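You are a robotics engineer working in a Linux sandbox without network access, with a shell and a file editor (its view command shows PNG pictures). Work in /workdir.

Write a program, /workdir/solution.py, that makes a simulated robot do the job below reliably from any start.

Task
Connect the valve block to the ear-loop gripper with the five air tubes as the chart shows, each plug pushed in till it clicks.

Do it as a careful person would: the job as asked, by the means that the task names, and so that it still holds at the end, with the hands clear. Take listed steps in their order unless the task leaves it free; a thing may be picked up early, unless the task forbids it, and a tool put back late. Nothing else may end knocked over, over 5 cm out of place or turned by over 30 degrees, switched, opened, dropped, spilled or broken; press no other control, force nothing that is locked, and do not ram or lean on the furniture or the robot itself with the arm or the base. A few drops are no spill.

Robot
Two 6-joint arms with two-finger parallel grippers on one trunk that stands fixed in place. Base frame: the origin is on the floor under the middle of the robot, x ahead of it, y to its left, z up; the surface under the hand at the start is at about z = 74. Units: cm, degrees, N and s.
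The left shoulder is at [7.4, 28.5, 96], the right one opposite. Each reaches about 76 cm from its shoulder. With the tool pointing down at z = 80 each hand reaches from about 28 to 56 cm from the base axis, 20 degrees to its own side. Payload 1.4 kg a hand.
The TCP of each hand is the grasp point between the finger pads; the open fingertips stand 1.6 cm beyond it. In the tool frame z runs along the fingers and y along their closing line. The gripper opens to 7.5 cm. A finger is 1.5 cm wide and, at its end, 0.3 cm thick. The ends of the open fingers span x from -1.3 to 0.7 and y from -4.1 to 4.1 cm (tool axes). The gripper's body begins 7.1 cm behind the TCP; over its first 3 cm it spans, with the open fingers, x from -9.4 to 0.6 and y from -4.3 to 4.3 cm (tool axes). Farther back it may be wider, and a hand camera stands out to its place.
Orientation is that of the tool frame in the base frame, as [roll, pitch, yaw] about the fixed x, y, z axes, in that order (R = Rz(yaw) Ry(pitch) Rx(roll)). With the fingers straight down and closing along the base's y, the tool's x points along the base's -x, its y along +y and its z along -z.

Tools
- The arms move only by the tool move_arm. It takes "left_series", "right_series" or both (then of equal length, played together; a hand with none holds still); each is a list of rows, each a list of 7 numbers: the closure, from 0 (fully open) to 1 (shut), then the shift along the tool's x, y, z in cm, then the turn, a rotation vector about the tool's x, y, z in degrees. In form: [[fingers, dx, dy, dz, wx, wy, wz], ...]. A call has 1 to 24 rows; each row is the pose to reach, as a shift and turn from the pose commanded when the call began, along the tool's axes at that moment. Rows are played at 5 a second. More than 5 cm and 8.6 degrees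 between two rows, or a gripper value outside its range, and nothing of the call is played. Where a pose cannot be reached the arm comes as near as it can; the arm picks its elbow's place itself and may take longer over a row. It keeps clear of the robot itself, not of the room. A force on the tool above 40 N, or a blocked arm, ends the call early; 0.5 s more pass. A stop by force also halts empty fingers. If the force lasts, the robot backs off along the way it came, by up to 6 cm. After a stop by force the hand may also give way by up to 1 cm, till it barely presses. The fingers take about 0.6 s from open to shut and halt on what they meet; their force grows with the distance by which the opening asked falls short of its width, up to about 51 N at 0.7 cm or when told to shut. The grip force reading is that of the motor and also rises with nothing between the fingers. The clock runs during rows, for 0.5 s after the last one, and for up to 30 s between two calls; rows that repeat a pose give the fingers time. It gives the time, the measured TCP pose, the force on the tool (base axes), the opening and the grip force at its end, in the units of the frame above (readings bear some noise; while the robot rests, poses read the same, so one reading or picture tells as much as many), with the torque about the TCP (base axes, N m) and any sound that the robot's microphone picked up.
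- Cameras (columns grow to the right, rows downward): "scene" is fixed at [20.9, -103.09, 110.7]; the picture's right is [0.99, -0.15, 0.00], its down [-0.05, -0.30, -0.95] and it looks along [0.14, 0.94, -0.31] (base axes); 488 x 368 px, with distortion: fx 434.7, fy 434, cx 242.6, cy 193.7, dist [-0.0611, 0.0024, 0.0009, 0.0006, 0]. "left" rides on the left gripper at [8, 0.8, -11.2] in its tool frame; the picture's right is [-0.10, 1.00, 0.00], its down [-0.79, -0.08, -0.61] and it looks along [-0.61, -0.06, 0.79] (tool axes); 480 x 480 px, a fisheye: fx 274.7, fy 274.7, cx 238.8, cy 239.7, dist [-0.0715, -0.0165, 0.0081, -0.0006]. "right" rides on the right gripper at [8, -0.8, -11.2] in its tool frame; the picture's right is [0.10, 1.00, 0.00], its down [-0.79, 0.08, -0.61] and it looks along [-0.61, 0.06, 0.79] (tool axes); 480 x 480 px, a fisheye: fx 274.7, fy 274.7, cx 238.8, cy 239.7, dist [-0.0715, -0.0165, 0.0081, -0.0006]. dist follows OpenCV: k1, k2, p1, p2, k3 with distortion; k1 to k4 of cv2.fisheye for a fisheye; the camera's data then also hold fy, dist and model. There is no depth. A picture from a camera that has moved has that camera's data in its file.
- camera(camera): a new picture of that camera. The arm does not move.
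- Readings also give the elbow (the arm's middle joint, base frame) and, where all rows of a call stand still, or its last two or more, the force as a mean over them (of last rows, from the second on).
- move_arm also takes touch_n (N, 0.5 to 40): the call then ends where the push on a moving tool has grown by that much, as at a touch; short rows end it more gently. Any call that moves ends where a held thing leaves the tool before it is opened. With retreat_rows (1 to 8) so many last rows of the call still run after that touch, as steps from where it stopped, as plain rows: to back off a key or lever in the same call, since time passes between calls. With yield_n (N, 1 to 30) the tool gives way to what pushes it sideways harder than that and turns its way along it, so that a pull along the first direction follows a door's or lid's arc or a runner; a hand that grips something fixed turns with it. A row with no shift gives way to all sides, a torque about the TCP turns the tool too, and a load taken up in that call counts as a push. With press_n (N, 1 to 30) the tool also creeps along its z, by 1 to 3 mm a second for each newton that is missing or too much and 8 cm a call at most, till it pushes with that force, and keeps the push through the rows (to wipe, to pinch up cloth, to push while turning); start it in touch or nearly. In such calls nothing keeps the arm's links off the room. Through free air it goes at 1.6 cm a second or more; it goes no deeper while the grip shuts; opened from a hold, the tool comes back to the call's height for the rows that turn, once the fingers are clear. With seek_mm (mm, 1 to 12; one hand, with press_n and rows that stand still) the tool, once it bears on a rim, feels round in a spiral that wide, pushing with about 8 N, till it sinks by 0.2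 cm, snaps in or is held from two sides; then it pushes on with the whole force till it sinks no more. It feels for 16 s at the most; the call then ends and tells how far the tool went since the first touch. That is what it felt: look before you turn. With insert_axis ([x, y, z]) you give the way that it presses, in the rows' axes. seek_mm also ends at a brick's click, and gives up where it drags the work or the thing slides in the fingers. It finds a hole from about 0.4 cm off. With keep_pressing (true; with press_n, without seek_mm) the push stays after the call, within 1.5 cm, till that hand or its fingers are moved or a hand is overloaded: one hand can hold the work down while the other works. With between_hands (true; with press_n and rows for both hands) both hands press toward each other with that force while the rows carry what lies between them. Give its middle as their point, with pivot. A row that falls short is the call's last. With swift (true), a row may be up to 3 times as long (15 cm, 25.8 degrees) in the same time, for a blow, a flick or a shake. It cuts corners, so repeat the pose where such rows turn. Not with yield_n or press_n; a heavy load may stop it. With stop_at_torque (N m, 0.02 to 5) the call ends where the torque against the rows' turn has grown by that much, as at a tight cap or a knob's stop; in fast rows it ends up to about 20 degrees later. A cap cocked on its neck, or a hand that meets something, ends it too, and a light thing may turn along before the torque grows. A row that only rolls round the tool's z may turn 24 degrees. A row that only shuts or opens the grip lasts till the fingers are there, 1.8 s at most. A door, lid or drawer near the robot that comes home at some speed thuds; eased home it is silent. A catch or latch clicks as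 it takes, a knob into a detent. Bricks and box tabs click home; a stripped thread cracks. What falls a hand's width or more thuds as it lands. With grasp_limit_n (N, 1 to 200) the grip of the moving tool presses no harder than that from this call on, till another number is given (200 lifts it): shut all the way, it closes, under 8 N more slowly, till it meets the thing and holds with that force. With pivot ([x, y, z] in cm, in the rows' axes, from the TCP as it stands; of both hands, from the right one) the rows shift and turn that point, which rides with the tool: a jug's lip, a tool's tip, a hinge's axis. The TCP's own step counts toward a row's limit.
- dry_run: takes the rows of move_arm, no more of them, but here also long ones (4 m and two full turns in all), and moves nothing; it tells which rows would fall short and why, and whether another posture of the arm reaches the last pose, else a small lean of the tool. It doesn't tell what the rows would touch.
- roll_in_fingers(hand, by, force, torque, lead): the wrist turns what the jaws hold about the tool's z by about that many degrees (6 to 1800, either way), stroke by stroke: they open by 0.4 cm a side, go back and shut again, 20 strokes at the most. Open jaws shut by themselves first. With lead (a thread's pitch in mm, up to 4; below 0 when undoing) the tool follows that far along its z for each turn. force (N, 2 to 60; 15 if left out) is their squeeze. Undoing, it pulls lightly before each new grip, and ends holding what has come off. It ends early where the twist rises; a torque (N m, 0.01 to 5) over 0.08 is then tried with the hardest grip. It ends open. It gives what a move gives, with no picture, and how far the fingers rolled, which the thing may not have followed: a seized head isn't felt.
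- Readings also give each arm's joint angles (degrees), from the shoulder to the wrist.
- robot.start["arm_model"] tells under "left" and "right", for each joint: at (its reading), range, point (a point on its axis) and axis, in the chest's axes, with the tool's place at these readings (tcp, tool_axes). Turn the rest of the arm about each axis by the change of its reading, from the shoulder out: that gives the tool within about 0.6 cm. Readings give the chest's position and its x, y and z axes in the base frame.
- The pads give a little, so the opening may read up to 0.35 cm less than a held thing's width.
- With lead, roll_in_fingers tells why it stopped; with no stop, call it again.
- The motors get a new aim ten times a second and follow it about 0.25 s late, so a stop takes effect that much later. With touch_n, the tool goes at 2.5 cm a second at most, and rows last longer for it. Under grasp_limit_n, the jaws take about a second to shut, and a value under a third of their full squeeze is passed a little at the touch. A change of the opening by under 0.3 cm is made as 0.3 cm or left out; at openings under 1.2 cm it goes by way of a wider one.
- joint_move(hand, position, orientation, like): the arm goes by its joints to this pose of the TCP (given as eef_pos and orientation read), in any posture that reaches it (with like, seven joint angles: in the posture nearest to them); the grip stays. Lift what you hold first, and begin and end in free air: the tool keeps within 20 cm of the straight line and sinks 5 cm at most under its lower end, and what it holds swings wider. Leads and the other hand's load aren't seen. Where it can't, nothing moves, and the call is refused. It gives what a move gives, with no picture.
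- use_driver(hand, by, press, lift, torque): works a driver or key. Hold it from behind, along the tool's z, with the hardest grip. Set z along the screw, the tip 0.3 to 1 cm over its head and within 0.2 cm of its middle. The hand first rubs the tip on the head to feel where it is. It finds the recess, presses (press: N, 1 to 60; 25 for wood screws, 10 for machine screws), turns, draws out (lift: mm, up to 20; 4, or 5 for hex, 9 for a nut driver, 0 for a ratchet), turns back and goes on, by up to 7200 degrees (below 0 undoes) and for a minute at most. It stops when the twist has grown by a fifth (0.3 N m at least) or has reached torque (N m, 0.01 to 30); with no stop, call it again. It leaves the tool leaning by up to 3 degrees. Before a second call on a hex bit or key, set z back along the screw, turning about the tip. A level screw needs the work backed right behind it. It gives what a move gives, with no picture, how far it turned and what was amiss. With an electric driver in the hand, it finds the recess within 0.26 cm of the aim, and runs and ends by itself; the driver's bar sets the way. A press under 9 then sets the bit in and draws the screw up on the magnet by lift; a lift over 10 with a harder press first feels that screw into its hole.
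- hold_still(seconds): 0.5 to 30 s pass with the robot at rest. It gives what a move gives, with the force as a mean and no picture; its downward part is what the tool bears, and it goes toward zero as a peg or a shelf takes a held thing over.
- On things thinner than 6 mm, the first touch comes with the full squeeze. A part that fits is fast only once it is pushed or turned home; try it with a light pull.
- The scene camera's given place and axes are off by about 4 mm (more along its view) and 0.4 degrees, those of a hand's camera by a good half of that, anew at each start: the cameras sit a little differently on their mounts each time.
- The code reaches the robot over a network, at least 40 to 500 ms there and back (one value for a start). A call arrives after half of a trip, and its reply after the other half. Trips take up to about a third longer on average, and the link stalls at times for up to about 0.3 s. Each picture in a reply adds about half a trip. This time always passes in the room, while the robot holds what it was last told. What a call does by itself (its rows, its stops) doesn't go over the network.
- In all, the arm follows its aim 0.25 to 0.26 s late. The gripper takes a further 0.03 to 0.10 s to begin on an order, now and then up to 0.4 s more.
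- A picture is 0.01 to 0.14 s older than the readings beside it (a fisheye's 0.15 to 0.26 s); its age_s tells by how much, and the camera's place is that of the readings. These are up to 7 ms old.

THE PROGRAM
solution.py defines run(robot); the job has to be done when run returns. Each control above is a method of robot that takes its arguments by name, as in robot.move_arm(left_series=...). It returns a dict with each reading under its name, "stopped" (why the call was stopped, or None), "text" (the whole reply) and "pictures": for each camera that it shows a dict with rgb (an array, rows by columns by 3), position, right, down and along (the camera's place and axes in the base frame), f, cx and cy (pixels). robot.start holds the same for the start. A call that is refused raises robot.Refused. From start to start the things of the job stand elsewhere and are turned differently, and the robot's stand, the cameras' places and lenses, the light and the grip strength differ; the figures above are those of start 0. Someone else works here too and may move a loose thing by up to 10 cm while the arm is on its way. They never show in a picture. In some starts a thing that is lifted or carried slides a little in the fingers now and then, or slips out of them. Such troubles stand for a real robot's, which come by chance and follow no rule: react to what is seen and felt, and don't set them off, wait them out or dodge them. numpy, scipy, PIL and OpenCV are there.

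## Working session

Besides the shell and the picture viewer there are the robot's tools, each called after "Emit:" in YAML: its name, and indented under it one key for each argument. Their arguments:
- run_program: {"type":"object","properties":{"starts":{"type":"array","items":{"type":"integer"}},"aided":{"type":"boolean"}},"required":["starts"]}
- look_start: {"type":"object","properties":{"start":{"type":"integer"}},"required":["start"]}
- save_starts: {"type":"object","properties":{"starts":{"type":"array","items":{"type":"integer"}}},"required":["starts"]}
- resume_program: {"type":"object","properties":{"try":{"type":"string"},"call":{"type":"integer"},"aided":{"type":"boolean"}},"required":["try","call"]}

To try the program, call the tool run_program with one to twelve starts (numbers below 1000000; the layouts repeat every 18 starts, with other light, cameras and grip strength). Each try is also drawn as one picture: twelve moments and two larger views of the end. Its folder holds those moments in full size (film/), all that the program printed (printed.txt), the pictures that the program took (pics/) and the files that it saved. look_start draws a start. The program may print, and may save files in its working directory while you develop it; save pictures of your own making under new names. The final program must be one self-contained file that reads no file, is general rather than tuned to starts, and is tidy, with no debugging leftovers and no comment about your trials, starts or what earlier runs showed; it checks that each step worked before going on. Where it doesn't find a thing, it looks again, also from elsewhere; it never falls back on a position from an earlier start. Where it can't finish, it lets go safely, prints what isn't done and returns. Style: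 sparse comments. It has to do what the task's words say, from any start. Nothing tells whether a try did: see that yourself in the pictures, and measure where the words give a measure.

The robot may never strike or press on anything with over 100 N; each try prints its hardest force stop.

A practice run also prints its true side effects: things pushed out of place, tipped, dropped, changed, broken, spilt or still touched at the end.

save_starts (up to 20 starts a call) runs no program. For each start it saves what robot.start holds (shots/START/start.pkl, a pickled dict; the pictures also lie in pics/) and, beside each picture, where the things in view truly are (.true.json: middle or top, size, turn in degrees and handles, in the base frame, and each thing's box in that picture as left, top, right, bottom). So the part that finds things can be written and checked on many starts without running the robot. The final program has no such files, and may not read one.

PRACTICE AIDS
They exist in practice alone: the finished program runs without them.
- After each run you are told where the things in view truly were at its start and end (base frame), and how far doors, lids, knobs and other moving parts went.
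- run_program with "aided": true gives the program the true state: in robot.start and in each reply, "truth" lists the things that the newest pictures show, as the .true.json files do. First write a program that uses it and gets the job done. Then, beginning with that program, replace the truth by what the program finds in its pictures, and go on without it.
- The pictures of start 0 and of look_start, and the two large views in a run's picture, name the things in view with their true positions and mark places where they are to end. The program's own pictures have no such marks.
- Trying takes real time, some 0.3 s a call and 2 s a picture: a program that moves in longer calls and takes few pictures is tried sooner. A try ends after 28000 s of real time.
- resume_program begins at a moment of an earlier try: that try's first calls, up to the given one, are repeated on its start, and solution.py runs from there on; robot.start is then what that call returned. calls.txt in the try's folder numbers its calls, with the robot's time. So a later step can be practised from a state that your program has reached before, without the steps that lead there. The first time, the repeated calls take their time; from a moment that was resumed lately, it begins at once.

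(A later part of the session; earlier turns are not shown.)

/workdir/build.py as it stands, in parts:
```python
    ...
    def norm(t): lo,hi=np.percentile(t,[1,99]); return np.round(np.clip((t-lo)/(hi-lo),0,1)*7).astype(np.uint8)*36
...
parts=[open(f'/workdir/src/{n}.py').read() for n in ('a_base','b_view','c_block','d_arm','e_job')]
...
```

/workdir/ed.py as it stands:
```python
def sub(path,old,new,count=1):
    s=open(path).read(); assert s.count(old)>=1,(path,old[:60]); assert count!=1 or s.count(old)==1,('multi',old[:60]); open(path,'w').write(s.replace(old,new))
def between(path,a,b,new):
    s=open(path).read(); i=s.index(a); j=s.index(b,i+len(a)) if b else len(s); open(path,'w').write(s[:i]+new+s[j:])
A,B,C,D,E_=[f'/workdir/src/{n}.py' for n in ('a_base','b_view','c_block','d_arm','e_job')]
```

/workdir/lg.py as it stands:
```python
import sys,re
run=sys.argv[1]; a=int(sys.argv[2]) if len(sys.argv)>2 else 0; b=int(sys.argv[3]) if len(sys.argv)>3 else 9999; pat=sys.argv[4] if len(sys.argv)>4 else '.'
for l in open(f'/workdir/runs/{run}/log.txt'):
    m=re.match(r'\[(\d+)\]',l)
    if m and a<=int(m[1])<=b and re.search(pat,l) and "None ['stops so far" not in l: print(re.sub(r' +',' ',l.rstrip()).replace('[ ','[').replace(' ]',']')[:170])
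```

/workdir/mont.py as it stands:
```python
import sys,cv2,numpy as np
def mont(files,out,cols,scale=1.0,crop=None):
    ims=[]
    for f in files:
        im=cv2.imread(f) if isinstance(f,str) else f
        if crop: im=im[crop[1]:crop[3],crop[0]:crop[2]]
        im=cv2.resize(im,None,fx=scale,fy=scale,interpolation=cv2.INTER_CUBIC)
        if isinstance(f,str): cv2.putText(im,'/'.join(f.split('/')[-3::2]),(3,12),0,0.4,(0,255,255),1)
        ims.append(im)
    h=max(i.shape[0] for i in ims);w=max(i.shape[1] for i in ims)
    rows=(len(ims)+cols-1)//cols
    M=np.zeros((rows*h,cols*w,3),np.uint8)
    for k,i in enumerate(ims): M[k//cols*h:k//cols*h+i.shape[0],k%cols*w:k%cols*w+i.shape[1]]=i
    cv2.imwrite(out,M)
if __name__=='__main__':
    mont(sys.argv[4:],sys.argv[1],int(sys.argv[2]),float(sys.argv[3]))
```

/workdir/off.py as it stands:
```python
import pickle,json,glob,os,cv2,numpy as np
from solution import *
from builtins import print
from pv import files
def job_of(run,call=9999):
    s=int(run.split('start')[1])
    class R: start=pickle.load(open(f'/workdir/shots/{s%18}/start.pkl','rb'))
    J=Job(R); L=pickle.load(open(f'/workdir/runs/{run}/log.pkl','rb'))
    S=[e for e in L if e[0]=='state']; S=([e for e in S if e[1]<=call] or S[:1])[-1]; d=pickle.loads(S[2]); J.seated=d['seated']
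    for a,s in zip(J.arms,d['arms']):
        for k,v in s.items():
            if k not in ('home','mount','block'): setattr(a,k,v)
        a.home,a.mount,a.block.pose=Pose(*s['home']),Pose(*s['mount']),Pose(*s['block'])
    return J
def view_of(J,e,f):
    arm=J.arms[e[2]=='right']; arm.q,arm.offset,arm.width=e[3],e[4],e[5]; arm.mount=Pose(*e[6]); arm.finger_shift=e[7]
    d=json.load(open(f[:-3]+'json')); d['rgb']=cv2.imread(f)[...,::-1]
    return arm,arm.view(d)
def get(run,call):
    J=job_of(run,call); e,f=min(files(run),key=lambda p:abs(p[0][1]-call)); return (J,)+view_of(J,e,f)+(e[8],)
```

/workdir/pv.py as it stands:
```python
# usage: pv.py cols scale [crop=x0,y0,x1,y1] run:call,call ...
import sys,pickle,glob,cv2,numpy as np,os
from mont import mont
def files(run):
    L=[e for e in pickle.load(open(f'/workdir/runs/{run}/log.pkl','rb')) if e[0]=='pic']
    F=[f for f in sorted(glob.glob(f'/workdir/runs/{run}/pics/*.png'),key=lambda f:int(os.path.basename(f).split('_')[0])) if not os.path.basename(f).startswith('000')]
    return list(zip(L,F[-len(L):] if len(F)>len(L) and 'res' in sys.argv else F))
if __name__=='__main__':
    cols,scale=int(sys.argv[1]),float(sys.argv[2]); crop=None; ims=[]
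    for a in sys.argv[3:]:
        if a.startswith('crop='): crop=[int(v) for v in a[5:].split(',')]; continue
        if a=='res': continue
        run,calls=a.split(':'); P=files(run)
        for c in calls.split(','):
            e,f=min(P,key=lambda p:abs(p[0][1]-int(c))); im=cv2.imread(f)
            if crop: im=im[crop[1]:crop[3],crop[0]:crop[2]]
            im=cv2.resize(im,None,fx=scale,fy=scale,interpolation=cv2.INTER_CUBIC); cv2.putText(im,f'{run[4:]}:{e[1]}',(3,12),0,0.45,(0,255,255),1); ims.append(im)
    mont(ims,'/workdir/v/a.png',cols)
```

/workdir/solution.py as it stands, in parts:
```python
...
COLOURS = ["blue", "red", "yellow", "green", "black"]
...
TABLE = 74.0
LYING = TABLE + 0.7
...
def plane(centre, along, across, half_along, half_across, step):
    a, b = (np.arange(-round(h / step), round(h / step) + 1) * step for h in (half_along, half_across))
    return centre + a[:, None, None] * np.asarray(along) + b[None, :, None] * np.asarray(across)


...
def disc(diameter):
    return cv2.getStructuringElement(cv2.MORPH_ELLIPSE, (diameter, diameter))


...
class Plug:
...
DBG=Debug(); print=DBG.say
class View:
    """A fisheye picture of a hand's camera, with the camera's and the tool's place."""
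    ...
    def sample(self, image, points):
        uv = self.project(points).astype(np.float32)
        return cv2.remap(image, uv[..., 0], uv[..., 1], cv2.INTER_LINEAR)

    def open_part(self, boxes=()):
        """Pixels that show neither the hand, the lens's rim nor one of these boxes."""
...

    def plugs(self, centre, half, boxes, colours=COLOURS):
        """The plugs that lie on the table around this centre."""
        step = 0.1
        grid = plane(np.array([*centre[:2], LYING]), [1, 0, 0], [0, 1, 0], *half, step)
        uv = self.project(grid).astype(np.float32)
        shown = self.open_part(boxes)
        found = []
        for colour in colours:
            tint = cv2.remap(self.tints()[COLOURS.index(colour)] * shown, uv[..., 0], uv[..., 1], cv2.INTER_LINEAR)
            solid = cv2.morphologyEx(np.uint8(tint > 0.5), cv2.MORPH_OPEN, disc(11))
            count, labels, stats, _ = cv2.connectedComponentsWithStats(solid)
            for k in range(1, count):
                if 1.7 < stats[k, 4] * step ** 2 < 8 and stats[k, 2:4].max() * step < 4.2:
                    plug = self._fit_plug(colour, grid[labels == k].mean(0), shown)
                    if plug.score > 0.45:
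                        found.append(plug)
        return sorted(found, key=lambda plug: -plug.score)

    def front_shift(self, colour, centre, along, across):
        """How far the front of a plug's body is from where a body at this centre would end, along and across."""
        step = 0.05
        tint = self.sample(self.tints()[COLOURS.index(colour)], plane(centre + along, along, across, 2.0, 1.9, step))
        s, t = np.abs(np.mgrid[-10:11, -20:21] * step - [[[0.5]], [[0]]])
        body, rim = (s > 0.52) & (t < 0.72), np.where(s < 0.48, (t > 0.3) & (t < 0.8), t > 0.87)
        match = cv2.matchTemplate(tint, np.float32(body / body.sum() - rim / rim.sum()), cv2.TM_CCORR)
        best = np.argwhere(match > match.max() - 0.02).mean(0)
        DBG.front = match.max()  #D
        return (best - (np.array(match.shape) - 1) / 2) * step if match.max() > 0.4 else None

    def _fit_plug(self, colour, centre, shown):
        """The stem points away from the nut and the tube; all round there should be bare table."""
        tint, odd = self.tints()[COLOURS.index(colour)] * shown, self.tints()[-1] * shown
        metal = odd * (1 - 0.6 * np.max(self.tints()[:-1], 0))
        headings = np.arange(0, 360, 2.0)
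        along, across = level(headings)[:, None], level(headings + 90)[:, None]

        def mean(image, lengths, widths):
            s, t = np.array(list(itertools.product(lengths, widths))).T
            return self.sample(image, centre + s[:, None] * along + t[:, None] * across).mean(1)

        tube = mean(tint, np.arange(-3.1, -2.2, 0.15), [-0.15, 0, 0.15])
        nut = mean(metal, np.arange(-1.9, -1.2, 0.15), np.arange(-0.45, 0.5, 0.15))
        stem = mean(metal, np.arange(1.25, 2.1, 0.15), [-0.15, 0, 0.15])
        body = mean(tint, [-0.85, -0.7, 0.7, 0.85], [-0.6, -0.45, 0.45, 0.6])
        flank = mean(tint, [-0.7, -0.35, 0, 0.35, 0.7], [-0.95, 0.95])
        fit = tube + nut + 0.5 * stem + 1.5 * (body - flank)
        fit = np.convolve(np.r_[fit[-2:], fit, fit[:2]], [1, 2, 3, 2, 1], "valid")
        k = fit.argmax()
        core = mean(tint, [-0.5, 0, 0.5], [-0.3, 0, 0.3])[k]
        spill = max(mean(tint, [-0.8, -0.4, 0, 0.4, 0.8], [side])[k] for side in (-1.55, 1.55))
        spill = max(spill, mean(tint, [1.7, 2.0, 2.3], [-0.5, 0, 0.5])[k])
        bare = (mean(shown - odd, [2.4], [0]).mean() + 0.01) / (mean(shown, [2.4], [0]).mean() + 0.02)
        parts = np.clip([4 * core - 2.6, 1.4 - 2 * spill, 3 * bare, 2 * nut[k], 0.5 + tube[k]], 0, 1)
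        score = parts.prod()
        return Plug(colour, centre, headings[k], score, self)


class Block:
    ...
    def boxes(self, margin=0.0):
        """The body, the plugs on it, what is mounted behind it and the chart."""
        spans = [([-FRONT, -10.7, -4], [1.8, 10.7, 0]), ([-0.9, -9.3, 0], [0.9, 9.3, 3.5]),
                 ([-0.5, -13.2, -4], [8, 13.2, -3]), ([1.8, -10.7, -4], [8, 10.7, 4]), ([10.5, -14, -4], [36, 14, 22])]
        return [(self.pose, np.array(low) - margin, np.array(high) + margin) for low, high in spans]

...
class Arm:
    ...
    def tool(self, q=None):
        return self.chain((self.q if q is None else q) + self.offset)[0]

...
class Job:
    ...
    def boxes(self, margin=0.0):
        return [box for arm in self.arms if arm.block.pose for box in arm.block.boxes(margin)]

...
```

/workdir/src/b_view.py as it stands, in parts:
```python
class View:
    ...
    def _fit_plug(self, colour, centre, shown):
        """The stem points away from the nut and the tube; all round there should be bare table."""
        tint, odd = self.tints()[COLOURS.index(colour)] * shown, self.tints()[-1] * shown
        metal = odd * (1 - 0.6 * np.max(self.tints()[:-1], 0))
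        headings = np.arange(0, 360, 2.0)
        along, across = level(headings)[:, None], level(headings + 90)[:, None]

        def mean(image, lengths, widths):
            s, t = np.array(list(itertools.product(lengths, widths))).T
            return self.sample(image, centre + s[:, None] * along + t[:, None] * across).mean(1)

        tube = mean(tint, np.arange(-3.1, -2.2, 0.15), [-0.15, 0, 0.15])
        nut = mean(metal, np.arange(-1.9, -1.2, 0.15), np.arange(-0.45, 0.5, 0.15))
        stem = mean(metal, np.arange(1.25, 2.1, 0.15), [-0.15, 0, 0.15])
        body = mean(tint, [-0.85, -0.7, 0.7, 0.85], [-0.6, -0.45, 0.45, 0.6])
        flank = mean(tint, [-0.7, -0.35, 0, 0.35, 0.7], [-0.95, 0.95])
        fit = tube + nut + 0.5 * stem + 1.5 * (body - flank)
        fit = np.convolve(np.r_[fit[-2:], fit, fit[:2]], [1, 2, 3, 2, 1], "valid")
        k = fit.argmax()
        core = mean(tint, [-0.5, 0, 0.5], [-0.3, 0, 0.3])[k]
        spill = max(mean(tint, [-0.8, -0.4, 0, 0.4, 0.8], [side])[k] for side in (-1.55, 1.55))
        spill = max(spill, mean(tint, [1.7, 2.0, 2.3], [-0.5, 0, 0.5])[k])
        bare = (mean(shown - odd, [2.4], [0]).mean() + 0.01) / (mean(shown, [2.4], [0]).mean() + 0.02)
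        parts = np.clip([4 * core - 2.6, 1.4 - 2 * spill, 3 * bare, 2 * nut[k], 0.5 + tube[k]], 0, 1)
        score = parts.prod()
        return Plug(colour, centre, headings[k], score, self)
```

View /workdir/v/a.png

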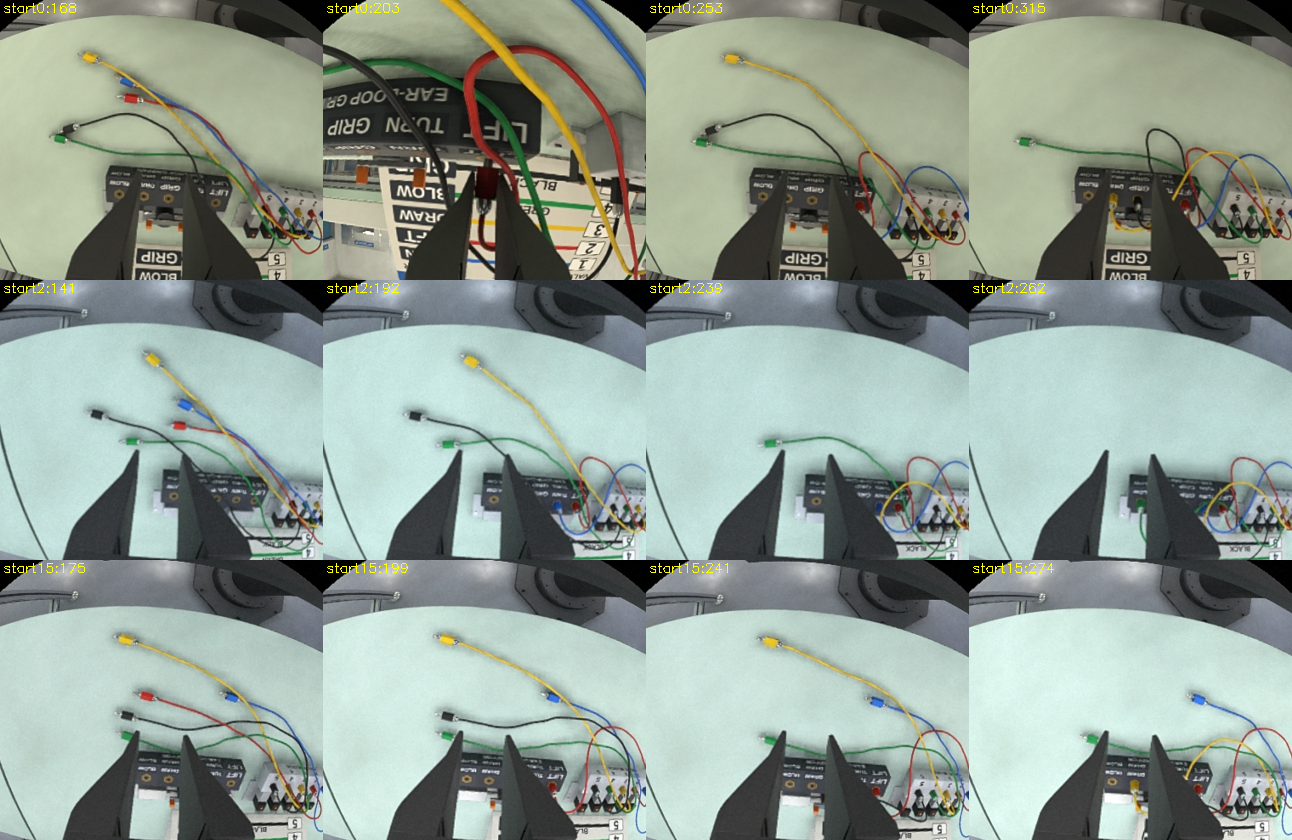

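```bash
cd /workdir; python3 lg.py 014_start9 403 412 | cut -c1-130; python3 lg.py 014_start16 540 570 'see|glide|width|Try|miss|!!'| cut -c1-130; python3 lg.py 014_start12 220 240 | cut -c1-130; python3 lg.py 014_start9 224 246 | cut -c1-130; python3 pv.py 4 1.2 crop=110,60,370,300 014_start9:405,409,236,238 014_start12:227,233,123,128
```

```text
[403] survey blu(36 2 258) red(35 1 96)
[403] == red left at [34.75 1.39] 96.0 t=588.2 real=1663
[405] see [([35.08, 0.48], 96, 1.0, [2.76, 0.52])] true [36.5, 1.9, 74.7] -173.0 90
[407] glide 1.5 [0.32 0.2] 0.7 err [-0.03 -0.08] -1.36 true [36.5, 1.9, 74.7] -173.0 90
[409] glide -0.5 [0.09 -0.26] 0.73 err [0.24 -0.38] -1.03 true [36.6, 2.0, 74.8] -172.0 90
[410] width 0.0 [0.21 -0.34 0.09] (0, 0, 0)
[411] Trying again: the grip on the red plug reads 0.0 cm
[540] see [([16.24, 0.56], 154, 1.0, [3.7, -0.67])] true [16.1, 0.5, 74.8] 66.0 90
[542] see [([16.12, 0.49], 154, 0.98, [2.68, -0.63])] true [16.1, 0.5, 74.8] 66.0 90
[544] glide 1.5 [-0.63 -0.07] 0.7 err [-0.47 0.68] -1.08 true [16.0, 0.6, 74.7] 65.0 90
[546] glide 1.5 [0.32 0.01] 0.68 err [1.04 0.46] -1.19 true [16.0, 0.6, 74.7] 65.0 90
[548] glide -0.5 [-0.72 0.44] 0.69 err [-0.87 0.18] -0.13 true [15.4, 0.4, 74.9] 62.0 103
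[550] glide -0.5 [0.36 -0.03] 0.59 err [0.03 -0.16] -0.03 true [15.1, 0.6, 74.8] 63.0 98
[551] width 0.17 [-0.25 -0.21 0.24] (30, 35.0, 0)
[552] Trying again: the grip on the yellow plug reads 0.15 cm
[560] see [([17.77, 2.7], 166, 1.0, [1.84, -1.05])] true [17.8, 2.6, 74.9] 73.0 76
[562] glide 1.5 [-0.16 0.02] 0.87 err [-0.26 0.19] -3.96 true [17.8, 2.6, 74.9] 73.0 76
[564] glide 1.5 [-0.12 -0.2] 0.88 err [0.26 -0.24] -2.4 true [17.8, 2.6, 74.9] 73.0 76
[566] glide -0.5 [0.08 0.05] 0.89 err [0.09 0.24] 0.17 true [17.8, 2.6, 74.9] 73.0 75
[567] width 1.27 [0.1 0.14 -0.19] (0, 35.0, 0)
[568] miss left [0.54 -1.08 3.61] [-2.38 0.53 7.69 -8.11 -3.11 -2.03]
[568] Trying again: the left hand fell short by 3.8 cm
[221] tip [-0.03 -0.34 0.75] held [0.12 -0.21] 0.83 w 1.46 m 14 true [44.3, 5.9, 80.9] 28.0 1
[223] tip [0.22 0.02 -0.57] held [0.12 -0.09] 0.79 w 1.46 m 14 true [44.6, 6.3, 79.6] 29.0 2
[224] push 15 of 22 [-0.84 0.46 -0.71]
[225] push 20 of 22 [-1.08 0.56 -1.24]
[226] push 22 of 22 [-1. 0.74 -1.31]
[228] tip [0.23 0.02 -1.24] held [0.1 0.22] 0.66 w 1.46 m 15 true [44.5, 6.3, 78.9] 29.0 1
[228] regrip 60 0.2
[231] tip [-0.51 -0.18 2.2] held [0.75 0.29] 0.75 w 2.65 m 16 true [44.5, 6.3, 79.0] 29.0 0
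[233] tip [0.03 -0.05 1.34] held [0.36 0.16] 0.81 w 2.65 m 15 true [44.5, 6.3, 79.0] 29.0 1
[235] push 15 of 30 [-0.74 0.36 -0.51]
[236] push 20 of 30 [-1.01 0.5 -0.77]
[237] push 25 of 30 [-1.19 0.68 -1.27]
[238] push 30 of 30 [-1.22 0.79 -1.33]
[239] Trying again: the green plug does not click
[224] tip [-0.69 0.44 4.65] held [0.12 -0.03] 0.88 w 1.26 m 15 true [43.7, -7.5, 84.8] 120.0 2
[226] tip [0.29 0.07 0.89] held [0.11 -0.06] 0.78 w 1.26 m 13 true [44.6, -7.8, 81.1] 120.0 1
[228] tip [0.21 0. -0.56] held [0.16 -0.07] 0.68 w 1.24 m 13 true [44.6, -7.9, 79.6] 121.0 2
[229] push 15 of 25 [-0.49 -0.4 -0.14]
[230] push 20 of 25 [-0.81 -0.3 -0.66]
[231] push 25 of 25 [-1.08 -0.3 -1.32]
[233] tip [0.21 0. -1.24] held [0. 0.25] 0.83 w 1.24 m 13 true [44.5, -7.9, 78.9] 120.0 1
[233] regrip 60 0.2
[236] tip [-0.09 0.24 2.55] held [1.11 0.03] 0.74 w 2.66 m 15 true [44.6, -7.9, 78.9] 120.0 2
[238] tip [0.09 0.49 1.06] held [-0.01 -0.28] 0.76 w 2.66 m 15 true [44.6, -7.9, 78.9] 120.0 2
[240] tip [-0.11 0.03 1.2] held [0.01 0.29] 0.74 w 2.66 m 14 true [44.6, -7.9, 78.9] 120.0 2
[242] push 15 of 30 [-0.46 -0.03 -0.29]
[243] !! None ['heard: snap']
[243] push 20 of 30 [-0.6 -0.03 -0.76]
```

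View /workdir/v/a.png

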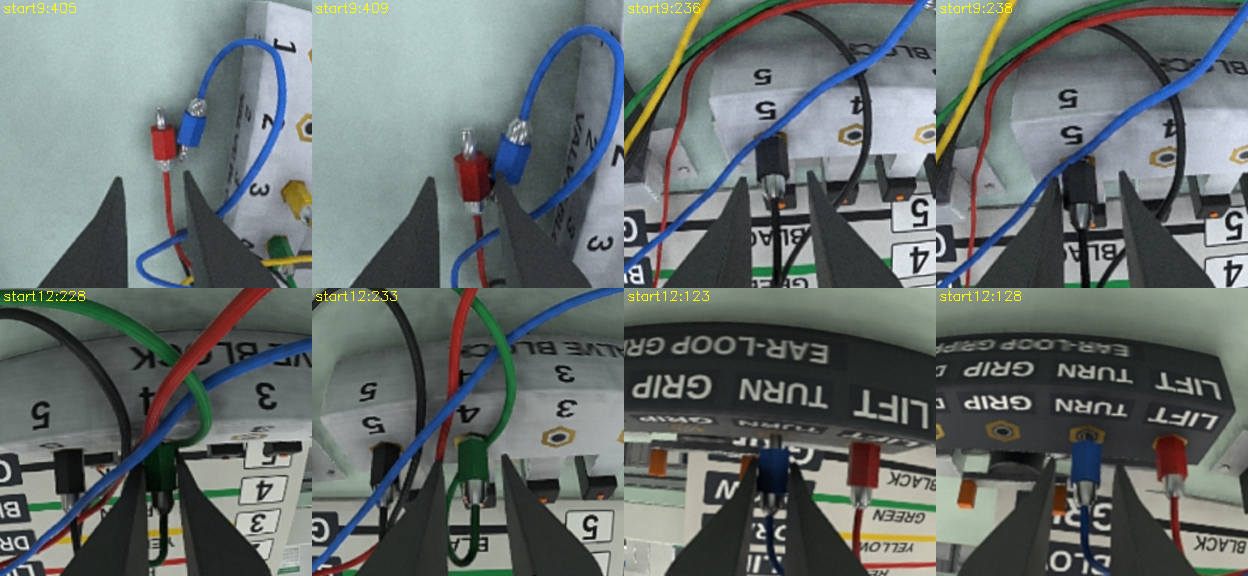

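```bash
cd /workdir; ls runs/014_start2/film runs/014_start0/film | tr '\n' ' '; python3 -c "
import cv2,glob
from mont import mont
F=sorted(glob.glob('runs/014_start2/film/*.png'))
ims=[cv2.imread(f) for f in F]; print(ims[0].shape)
F0=sorted(glob.glob('runs/014_start0/film/*.png'))
sel=[ims[k] for k in (4,7,9,11)]+[cv2.imread(F0[k]) for k in (6,11)]
h,w=sel[0].shape[:2]
mont([cv2.resize(i[int(.2*h):int(.85*h),int(.3*w):int(.95*w)],(430,324),interpolation=cv2.INTER_CUBIC) for i in sel],'v/a.png',3)"
```

```text
runs/014_start0/film: 00_0s.png 01_26s.png 02_58s.png 03_86s.png 04_113s.png 05_142s.png 06_192s.png 07_242s.png 08_301s.png 09_377s.png 10_500s.png 11_590s.png  runs/014_start2/film: 00_0s.png 01_24s.png 02_42s.png 03_67s.png 04_95s.png 05_117s.png 06_148s.png 07_175s.png 08_220s.png 09_277s.png 10_327s.png 11_401s.png (400, 640, 3)
```

View /workdir/v/a.png

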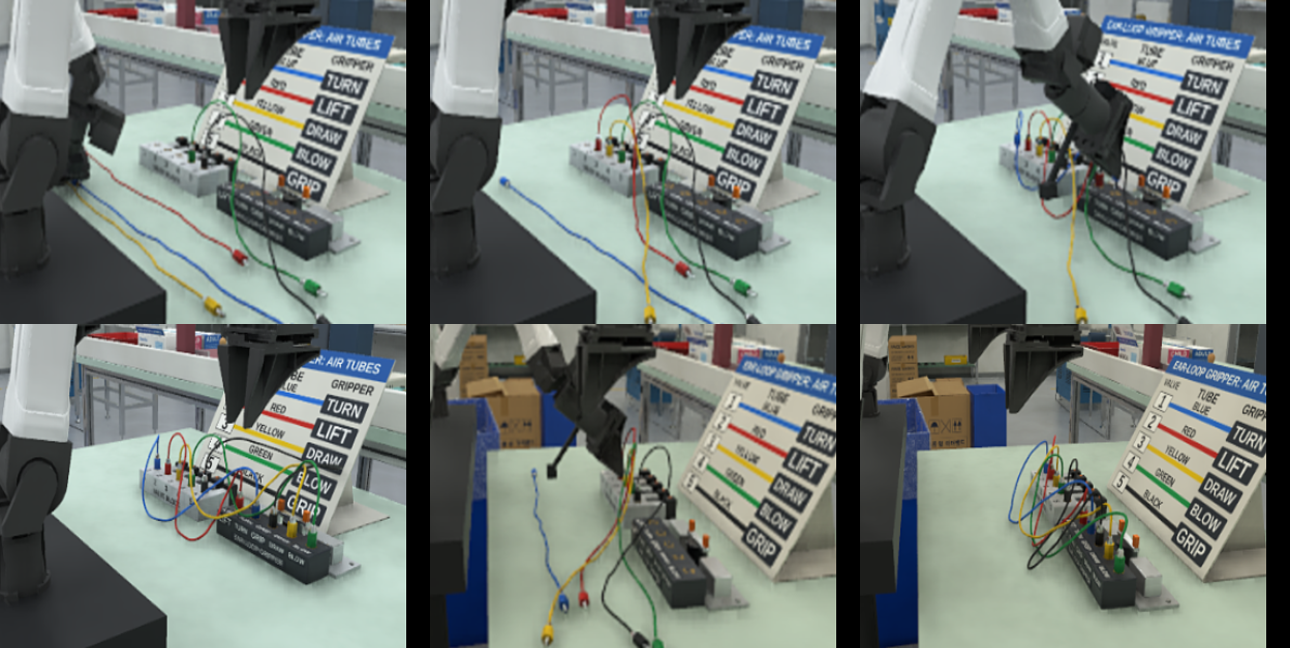

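```bash
cd /workdir; cp -r src src_014; cat t4.py; python3 - <<'E'
from ed import *
between(B,'    def plugs(self','    def front_shift','''    def plugs(self, centre, half, boxes, colours=COLOURS):
        """The plugs that lie on the table around this centre, also where another tube lies across them."""
        step = 0.1
        grid = plane(np.array([*centre[:2], LYING]), [1, 0, 0], [0, 1, 0], *half, step)
        shown = self.open_part(boxes)
        tints = self.sample(np.dstack(self.tints()[:-1]) * shown[..., None], grid)
        found = []
        for colour in colours:
            own = np.uint8(tints[..., COLOURS.index(colour)] > 0.5)
            bridged = cv2.morphologyEx(own, cv2.MORPH_CLOSE, disc(9)) & cv2.dilate(np.uint8(tints.max(2) > 0.5) - own, disc(5))
            count, labels, stats, _ = cv2.connectedComponentsWithStats(cv2.morphologyEx(own | bridged, cv2.MORPH_OPEN, disc(11)))
            for k in range(1, count):
                if 1.4 < stats[k, 4] * step ** 2 < 8 and stats[k, 2:4].max() * step < 4.2:
                    plug = self._fit_plug(colour, grid[labels == k].mean(0), shown)
                    if plug.score > 0.25:
                        found.append(plug)
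        return sorted(found, key=lambda plug: -plug.score)

    def stretches(self, colour, centre, half, boxes):
        """Places round this centre where the tube runs straight and has room for the fingers."""
        step = 0.15
        grid = plane(np.array([*centre[:2], TABLE + 0.2]), [1, 0, 0], [0, 1, 0], *half, step)
        shown = self.sample(self.open_part(boxes), grid) > 0.9
        own = shown & (self.sample(self.tints()[COLOURS.index(colour)], grid) > 0.45)
        free = shown & ((self.sample(self.tints()[-1], grid) < 0.9) | cv2.dilate(np.uint8(own), disc(7)).astype(bool))
        room = cv2.distanceTransform(cv2.morphologyEx(np.uint8(free), cv2.MORPH_CLOSE, disc(2)), cv2.DIST_L2, 5) * step
        points, found = grid[own], []
        for p in grid[own & (room > 1.6)]:
            if all(np.linalg.norm(p - other.p) > 1.2 for other in found[-40:]):
                near = points[np.linalg.norm(points - p, axis=1) < 1.8]
                spread, axes = np.linalg.eigh(np.cov(near[:, :2].T, bias=True))
                if spread[0] < 0.22 ** 2 and spread[1] > 0.9 ** 2:
                    found.append(Plug(colour, near.mean(0), np.degrees(np.arctan2(axes[1, 1], axes[0, 1])), 1, self))
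        return found

''')
sub(B,"        score = parts.prod()\n        return Plug(colour, centre, headings[k], score, self)","        DBG.parts = parts  #D\n        return Plug(colour, centre, headings[k], parts.prod(), self)")
E
python3 build.py; cat > t9.py <<'E'
from off import *
import solution
old=View._fit_plug
def fp(self,c,p,s):
    r=old(self,c,p,s); print('   ',c,p[:2].round(1),r.heading,round(float(r.score),2),DBG.parts); return r
View._fit_plug=fp
for run,call,c in (('014_start0',239,'black'),('014_start15',199,'blue'),('014_start16',45,'black'),('014_start9',433,'red'),('014_start15',269,'green')):
    J,arm,v,T=get(run,call); print(run,call,arm.side,[(t['centre'],t['yaw'],t['tilt']) for t in T if t['name']==c+' plug'])
    v.plugs([36,v.tool.p[1]],(24,34),J.boxes(0.5),[c])
E
python3 t9.py
```

```text
import sys,glob,json,pickle
exec(open('src/a_base.py').read()); exec(open('src/b_view.py').read())
import geo1, cam, mont
FINGERS=[[(243,198),(232,200),(219,232),(146,316),(140,345),(243,345)],[(234,198),(245,200),(258,228),(316,276),(342,330),(234,345)]]
def hand(side,w):
    o=[np.array(f,float)+sg*w*np.array([9.5,-0.8]) for f,sg in zip(FINGERS,(-1,1))]+[np.array([(85,318),(400,318),(400,480),(85,480)],float)]
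    return o if side=='left' else [x*[-1,1]+[479,0] for x in o]
tot=miss=extra=0; crops=[]; errs=[]
for s in range(12):
    PL=geo1.plugs(s); T=[]
    for c in ('scene','left','right'): T+=json.load(open(f'shots/{s}/pics/000_{c}.true.json'))['things']
    for f in sorted(glob.glob(f'runs/004_start{s}/pics/*.png')):
        n=f.split('/')[-1][:3]; side=f.split('_')[-1][:-4]
        if side=='scene' or n not in ('000','002','003','020','021'): continue
        c=cam.load(f)
        try: x,e,k=geo1.calib(c,PL)
        except Exception: continue
        if k<3: continue
        c2=c.moved(x); v=View(c.d,Pose(c2.p,c2.R),None,hand(side,{'000':7.5,'020':3.34,'021':3.34}.get(n,0)))
        P=v.plugs([34,c.p[1]],(20,32),[])
        sh=v.open_part(); line=''
        for col,p in PL:
            u=v.project(np.array(p))
            if abs(p[1]-c.p[1])<29 and 12<u.min() and u.max()<468 and sh[int(u[1])-10:int(u[1])+10,int(u[0])-14:int(u[0])+14].min()>0:
                tot+=1; m=[q for q in P if q.colour==col and np.linalg.norm(q.p-p)<2]
                if not m: miss+=1; line+=f' MISS {col} {p}'; crops.append(v.sample(v.rgb,plane(np.array(p),[-1,0,0],[0,-1,0],4,4,0.05)))
                else:
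                    t=[t for t in T if tuple(t['centre'])==p][0]; h=t['yaw']+(90 if p[1]>-10 else -90)
                    d=(m[0].heading-h+180)%360-180; errs.append((d,m[0].score,np.linalg.norm(m[0].p-p)))
                    if abs(d)>9 or m[0].score<.6: line+=f' HD {col} {d:.0f} {m[0].score:.2f}'; crops.append(v.sample(v.rgb,plane(np.array(p),[-1,0,0],[0,-1,0],4,4,0.05)))
        for q in P:
            if not any(col==q.colour and np.linalg.norm(q.p-p)<2.5 for col,p in PL): extra+=1; line+=f' EXTRA {q.colour} {q.p.round(0)} {q.score:.2f}'
        if line: print(s,n,side,line)
print(tot,miss,extra,np.percentile(np.abs(errs),[5,50,95],axis=0))
mont.mont([np.uint8(c[...,::-1]) for c in crops[:50]],'v/a.png',10)
60834 6434
014_start0 239 right [([49.5, -12.9, 78.7], 28.0, 0), ([39.1, -49.8, 74.8], 18.0, 90)]
    black [ 39.5 -50. ] 352.0 0.46 [1.   0.92 1.   1.   0.5 ]
014_start15 199 right [([54.5, 8.9, 78.7], 37.0, 1), ([37.6, -21.9, 74.8], -8.0, 92)]
    blue [ 38.7 -21.8] 74.0 0.5 [1.  1.  1.  1.  0.5]
014_start16 45 left [([24.2, 17.8, 74.7], 0.0, 90), ([25.6, -39.7, 74.8], -6.0, 90)]
    black [14.5 41.1] 96.0 0.12 [1.   0.27 0.47 0.92 1.  ]
    black [53.4 43.2] 336.0 0.0 [0.   0.65 1.   1.   0.8 ]
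014_start9 433 left [([27.7, 11.4, 74.8], -176.0, 91), ([44.5, -18.1, 78.7], -159.0, 0)]
014_start15 269 right [([54.5, -3.7, 78.7], 30.0, 0), ([47.5, -39.4, 74.8], 166.0, 90)]
    green [ 48.5 -39.4] 72.0 0.5 [1.  1.  1.  1.  0.5]
```

```bash
cd /workdir; cat > t9.py <<'E'
from off import *
from mont import mont
ims=[]
for run,call,c,p in (('014_start0',239,'black',(39.5,-50)),('014_start15',199,'blue',(38.7,-21.8)),('014_start16',45,'black',(24.2,17.8)),('014_start9',433,'red',(27.7,11.4)),('014_start15',269,'green',(48.5,-39.4))):
    J,arm,v,T=get(run,call); g=plane(np.array([*p,LYING]),[-1,0,0],[0,-1,0],5,5,0.04)
    sh=v.open_part(J.boxes(0.5))
    ims.append((np.uint8(v.sample(v.rgb,g)[...,::-1]),cv2.cvtColor(np.uint8(v.sample((v.tints()[COLOURS.index(c)]*200+55)*sh,g)),8)))
mont([i[0] for i in ims]+[i[1] for i in ims],'v/a.png',5)
E
python3 t9.py
```

```text
(no output)
```

View /workdir/v/a.png

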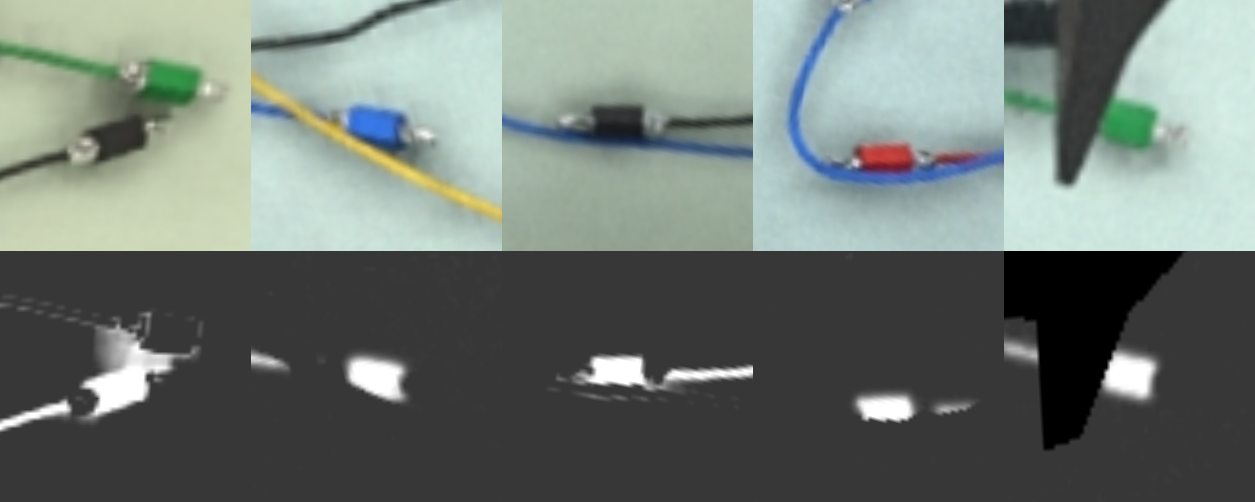

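```bash
cd /workdir; python3 - <<'E'
from ed import *
between(B,'        found = []\n        for colour in colours:','    def stretches','''        found = []
        for colour, threshold in itertools.product(colours, (0.5, 0.92)):
            own = np.uint8(tints[..., COLOURS.index(colour)] > threshold)
            others = np.uint8(np.delete(tints, COLOURS.index(colour), 2).max(2) > 0.5)
            bridged = cv2.morphologyEx(own, cv2.MORPH_CLOSE, disc(9)) & cv2.dilate(others, disc(5))
            count, labels, stats, _ = cv2.connectedComponentsWithStats(cv2.morphologyEx(own | bridged, cv2.MORPH_OPEN, disc(9)))
            found += [self._fit_plug(colour, grid[labels == k].mean(0), shown) for k in range(1, count)
                      if 1.3 < stats[k, 4] * step ** 2 < 8 and stats[k, 2:4].max() * step < 4.4]
        return distinct([plug for plug in found if plug.score > 0.25], lambda plug: -round(plug.score, 1))

''')
sub(B,"        nut = mean(metal","        farther = [mean(tint, np.arange(-5, -3.4, 0.3), [side]) for side in np.arange(-0.6, 0.7, 0.2)]\n        tube = np.maximum(tube, 0.6 * np.max(farther, 0))\n        nut = mean(metal")
s=open(A).read()+'''

def distinct(plugs, rank):
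    """These sightings in their order, without the second ones of the same plug."""
    kept = []
    for plug in sorted(plugs, key=rank):
        if all(other.colour != plug.colour or np.linalg.norm(plug.p - other.p) > 4 for other in kept):
            kept.append(plug)
    return kept
'''
open(A,'w').write(s)
E
python3 build.py; cat > t9.py <<'E'
from off import *
from mont import mont
import sys
ims=[]; n=0; S=[]; F=[]; H=[]
for run in sorted(os.listdir('runs')):
    if not run.startswith(tuple(sys.argv[1].split(','))): continue
    J=job_of(run); last={}
    for e,f in files(run):
        if e[1]<11 or not e[8]: continue
        arm,v=view_of(J,e,f)
        if v.tool.p[2]<92: continue
        T=[t for t in e[8] if t['name'].endswith(' plug')]
        key=str([t['centre'] for t in T if t['centre'][2]<76 and abs(t['centre'][1]-v.tool.p[1])<28])
        if last.get(arm.side)==key: continue
        last[arm.side]=key
        P=v.plugs([36,v.tool.p[1]],(24,34),J.boxes(0.5)); sh=v.open_part(J.boxes(0.5))
        def crop(p,txt):
            im=np.uint8(v.sample(v.rgb,plane(np.array([*p[:2],LYING]),[-1,0,0],[0,-1,0],4,4,0.0625))[...,::-1]).copy(); cv2.putText(im,f'{run[9:]}:{e[1]} {txt}',(1,10),0,0.36,(0,0,160),1); ims.append(im)
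        for t in T:
            p=np.array(t['centre']); c=t['name'][:-5]
            if p[2]>76 or abs(p[1]-v.tool.p[1])>28 or v.sample(sh,plane(p,[1,0,0],[0,1,0],2,2,.5)).min()<1: continue
            m=[q for q in P if q.colour==c and np.linalg.norm(q.p-p)<3.2]
            S.append(m[0].score if m else 0)
            if m:
                d=(m[0].heading-t['yaw'])%180-90; H.append(d)
                if abs(d)>12 or m[0].score<.62: crop(m[0].p,f'{c[:3]} {d:.0f} {m[0].score:.2f}')
            else: crop(p,c[:3]+' MISS')
        for q in P:
            if not any(t['name']==q.colour+' plug' and np.linalg.norm(q.p-t['centre'])<4 for t in T):
                F.append(round(float(q.score),2))
                if q.score>0.45: crop(q.p,f'{q.colour[:3]} X {q.score:.2f}')
S=np.array(S); print(len(S),(S==0).sum(),(S<.62).sum(),np.percentile(np.abs(H),[50,95,99]),len(F),sorted(F)[::-1][:30]); mont(ims[:50],'v/a.png',10)
E
time python3 t9.py 014
```

```text
61370 6434
518 0 3 [1.   4.   7.83] 32 [0.81, 0.8, 0.8, 0.8, 0.8, 0.79, 0.65, 0.65, 0.64, 0.53, 0.48, 0.47, 0.4, 0.36, 0.32, 0.31, 0.31, 0.31, 0.3, 0.3, 0.29, 0.29, 0.29, 0.29, 0.28, 0.28, 0.28, 0.28, 0.27, 0.27]
real	0m59.053s
user	0m57.089s
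sys	0m1.117s
```

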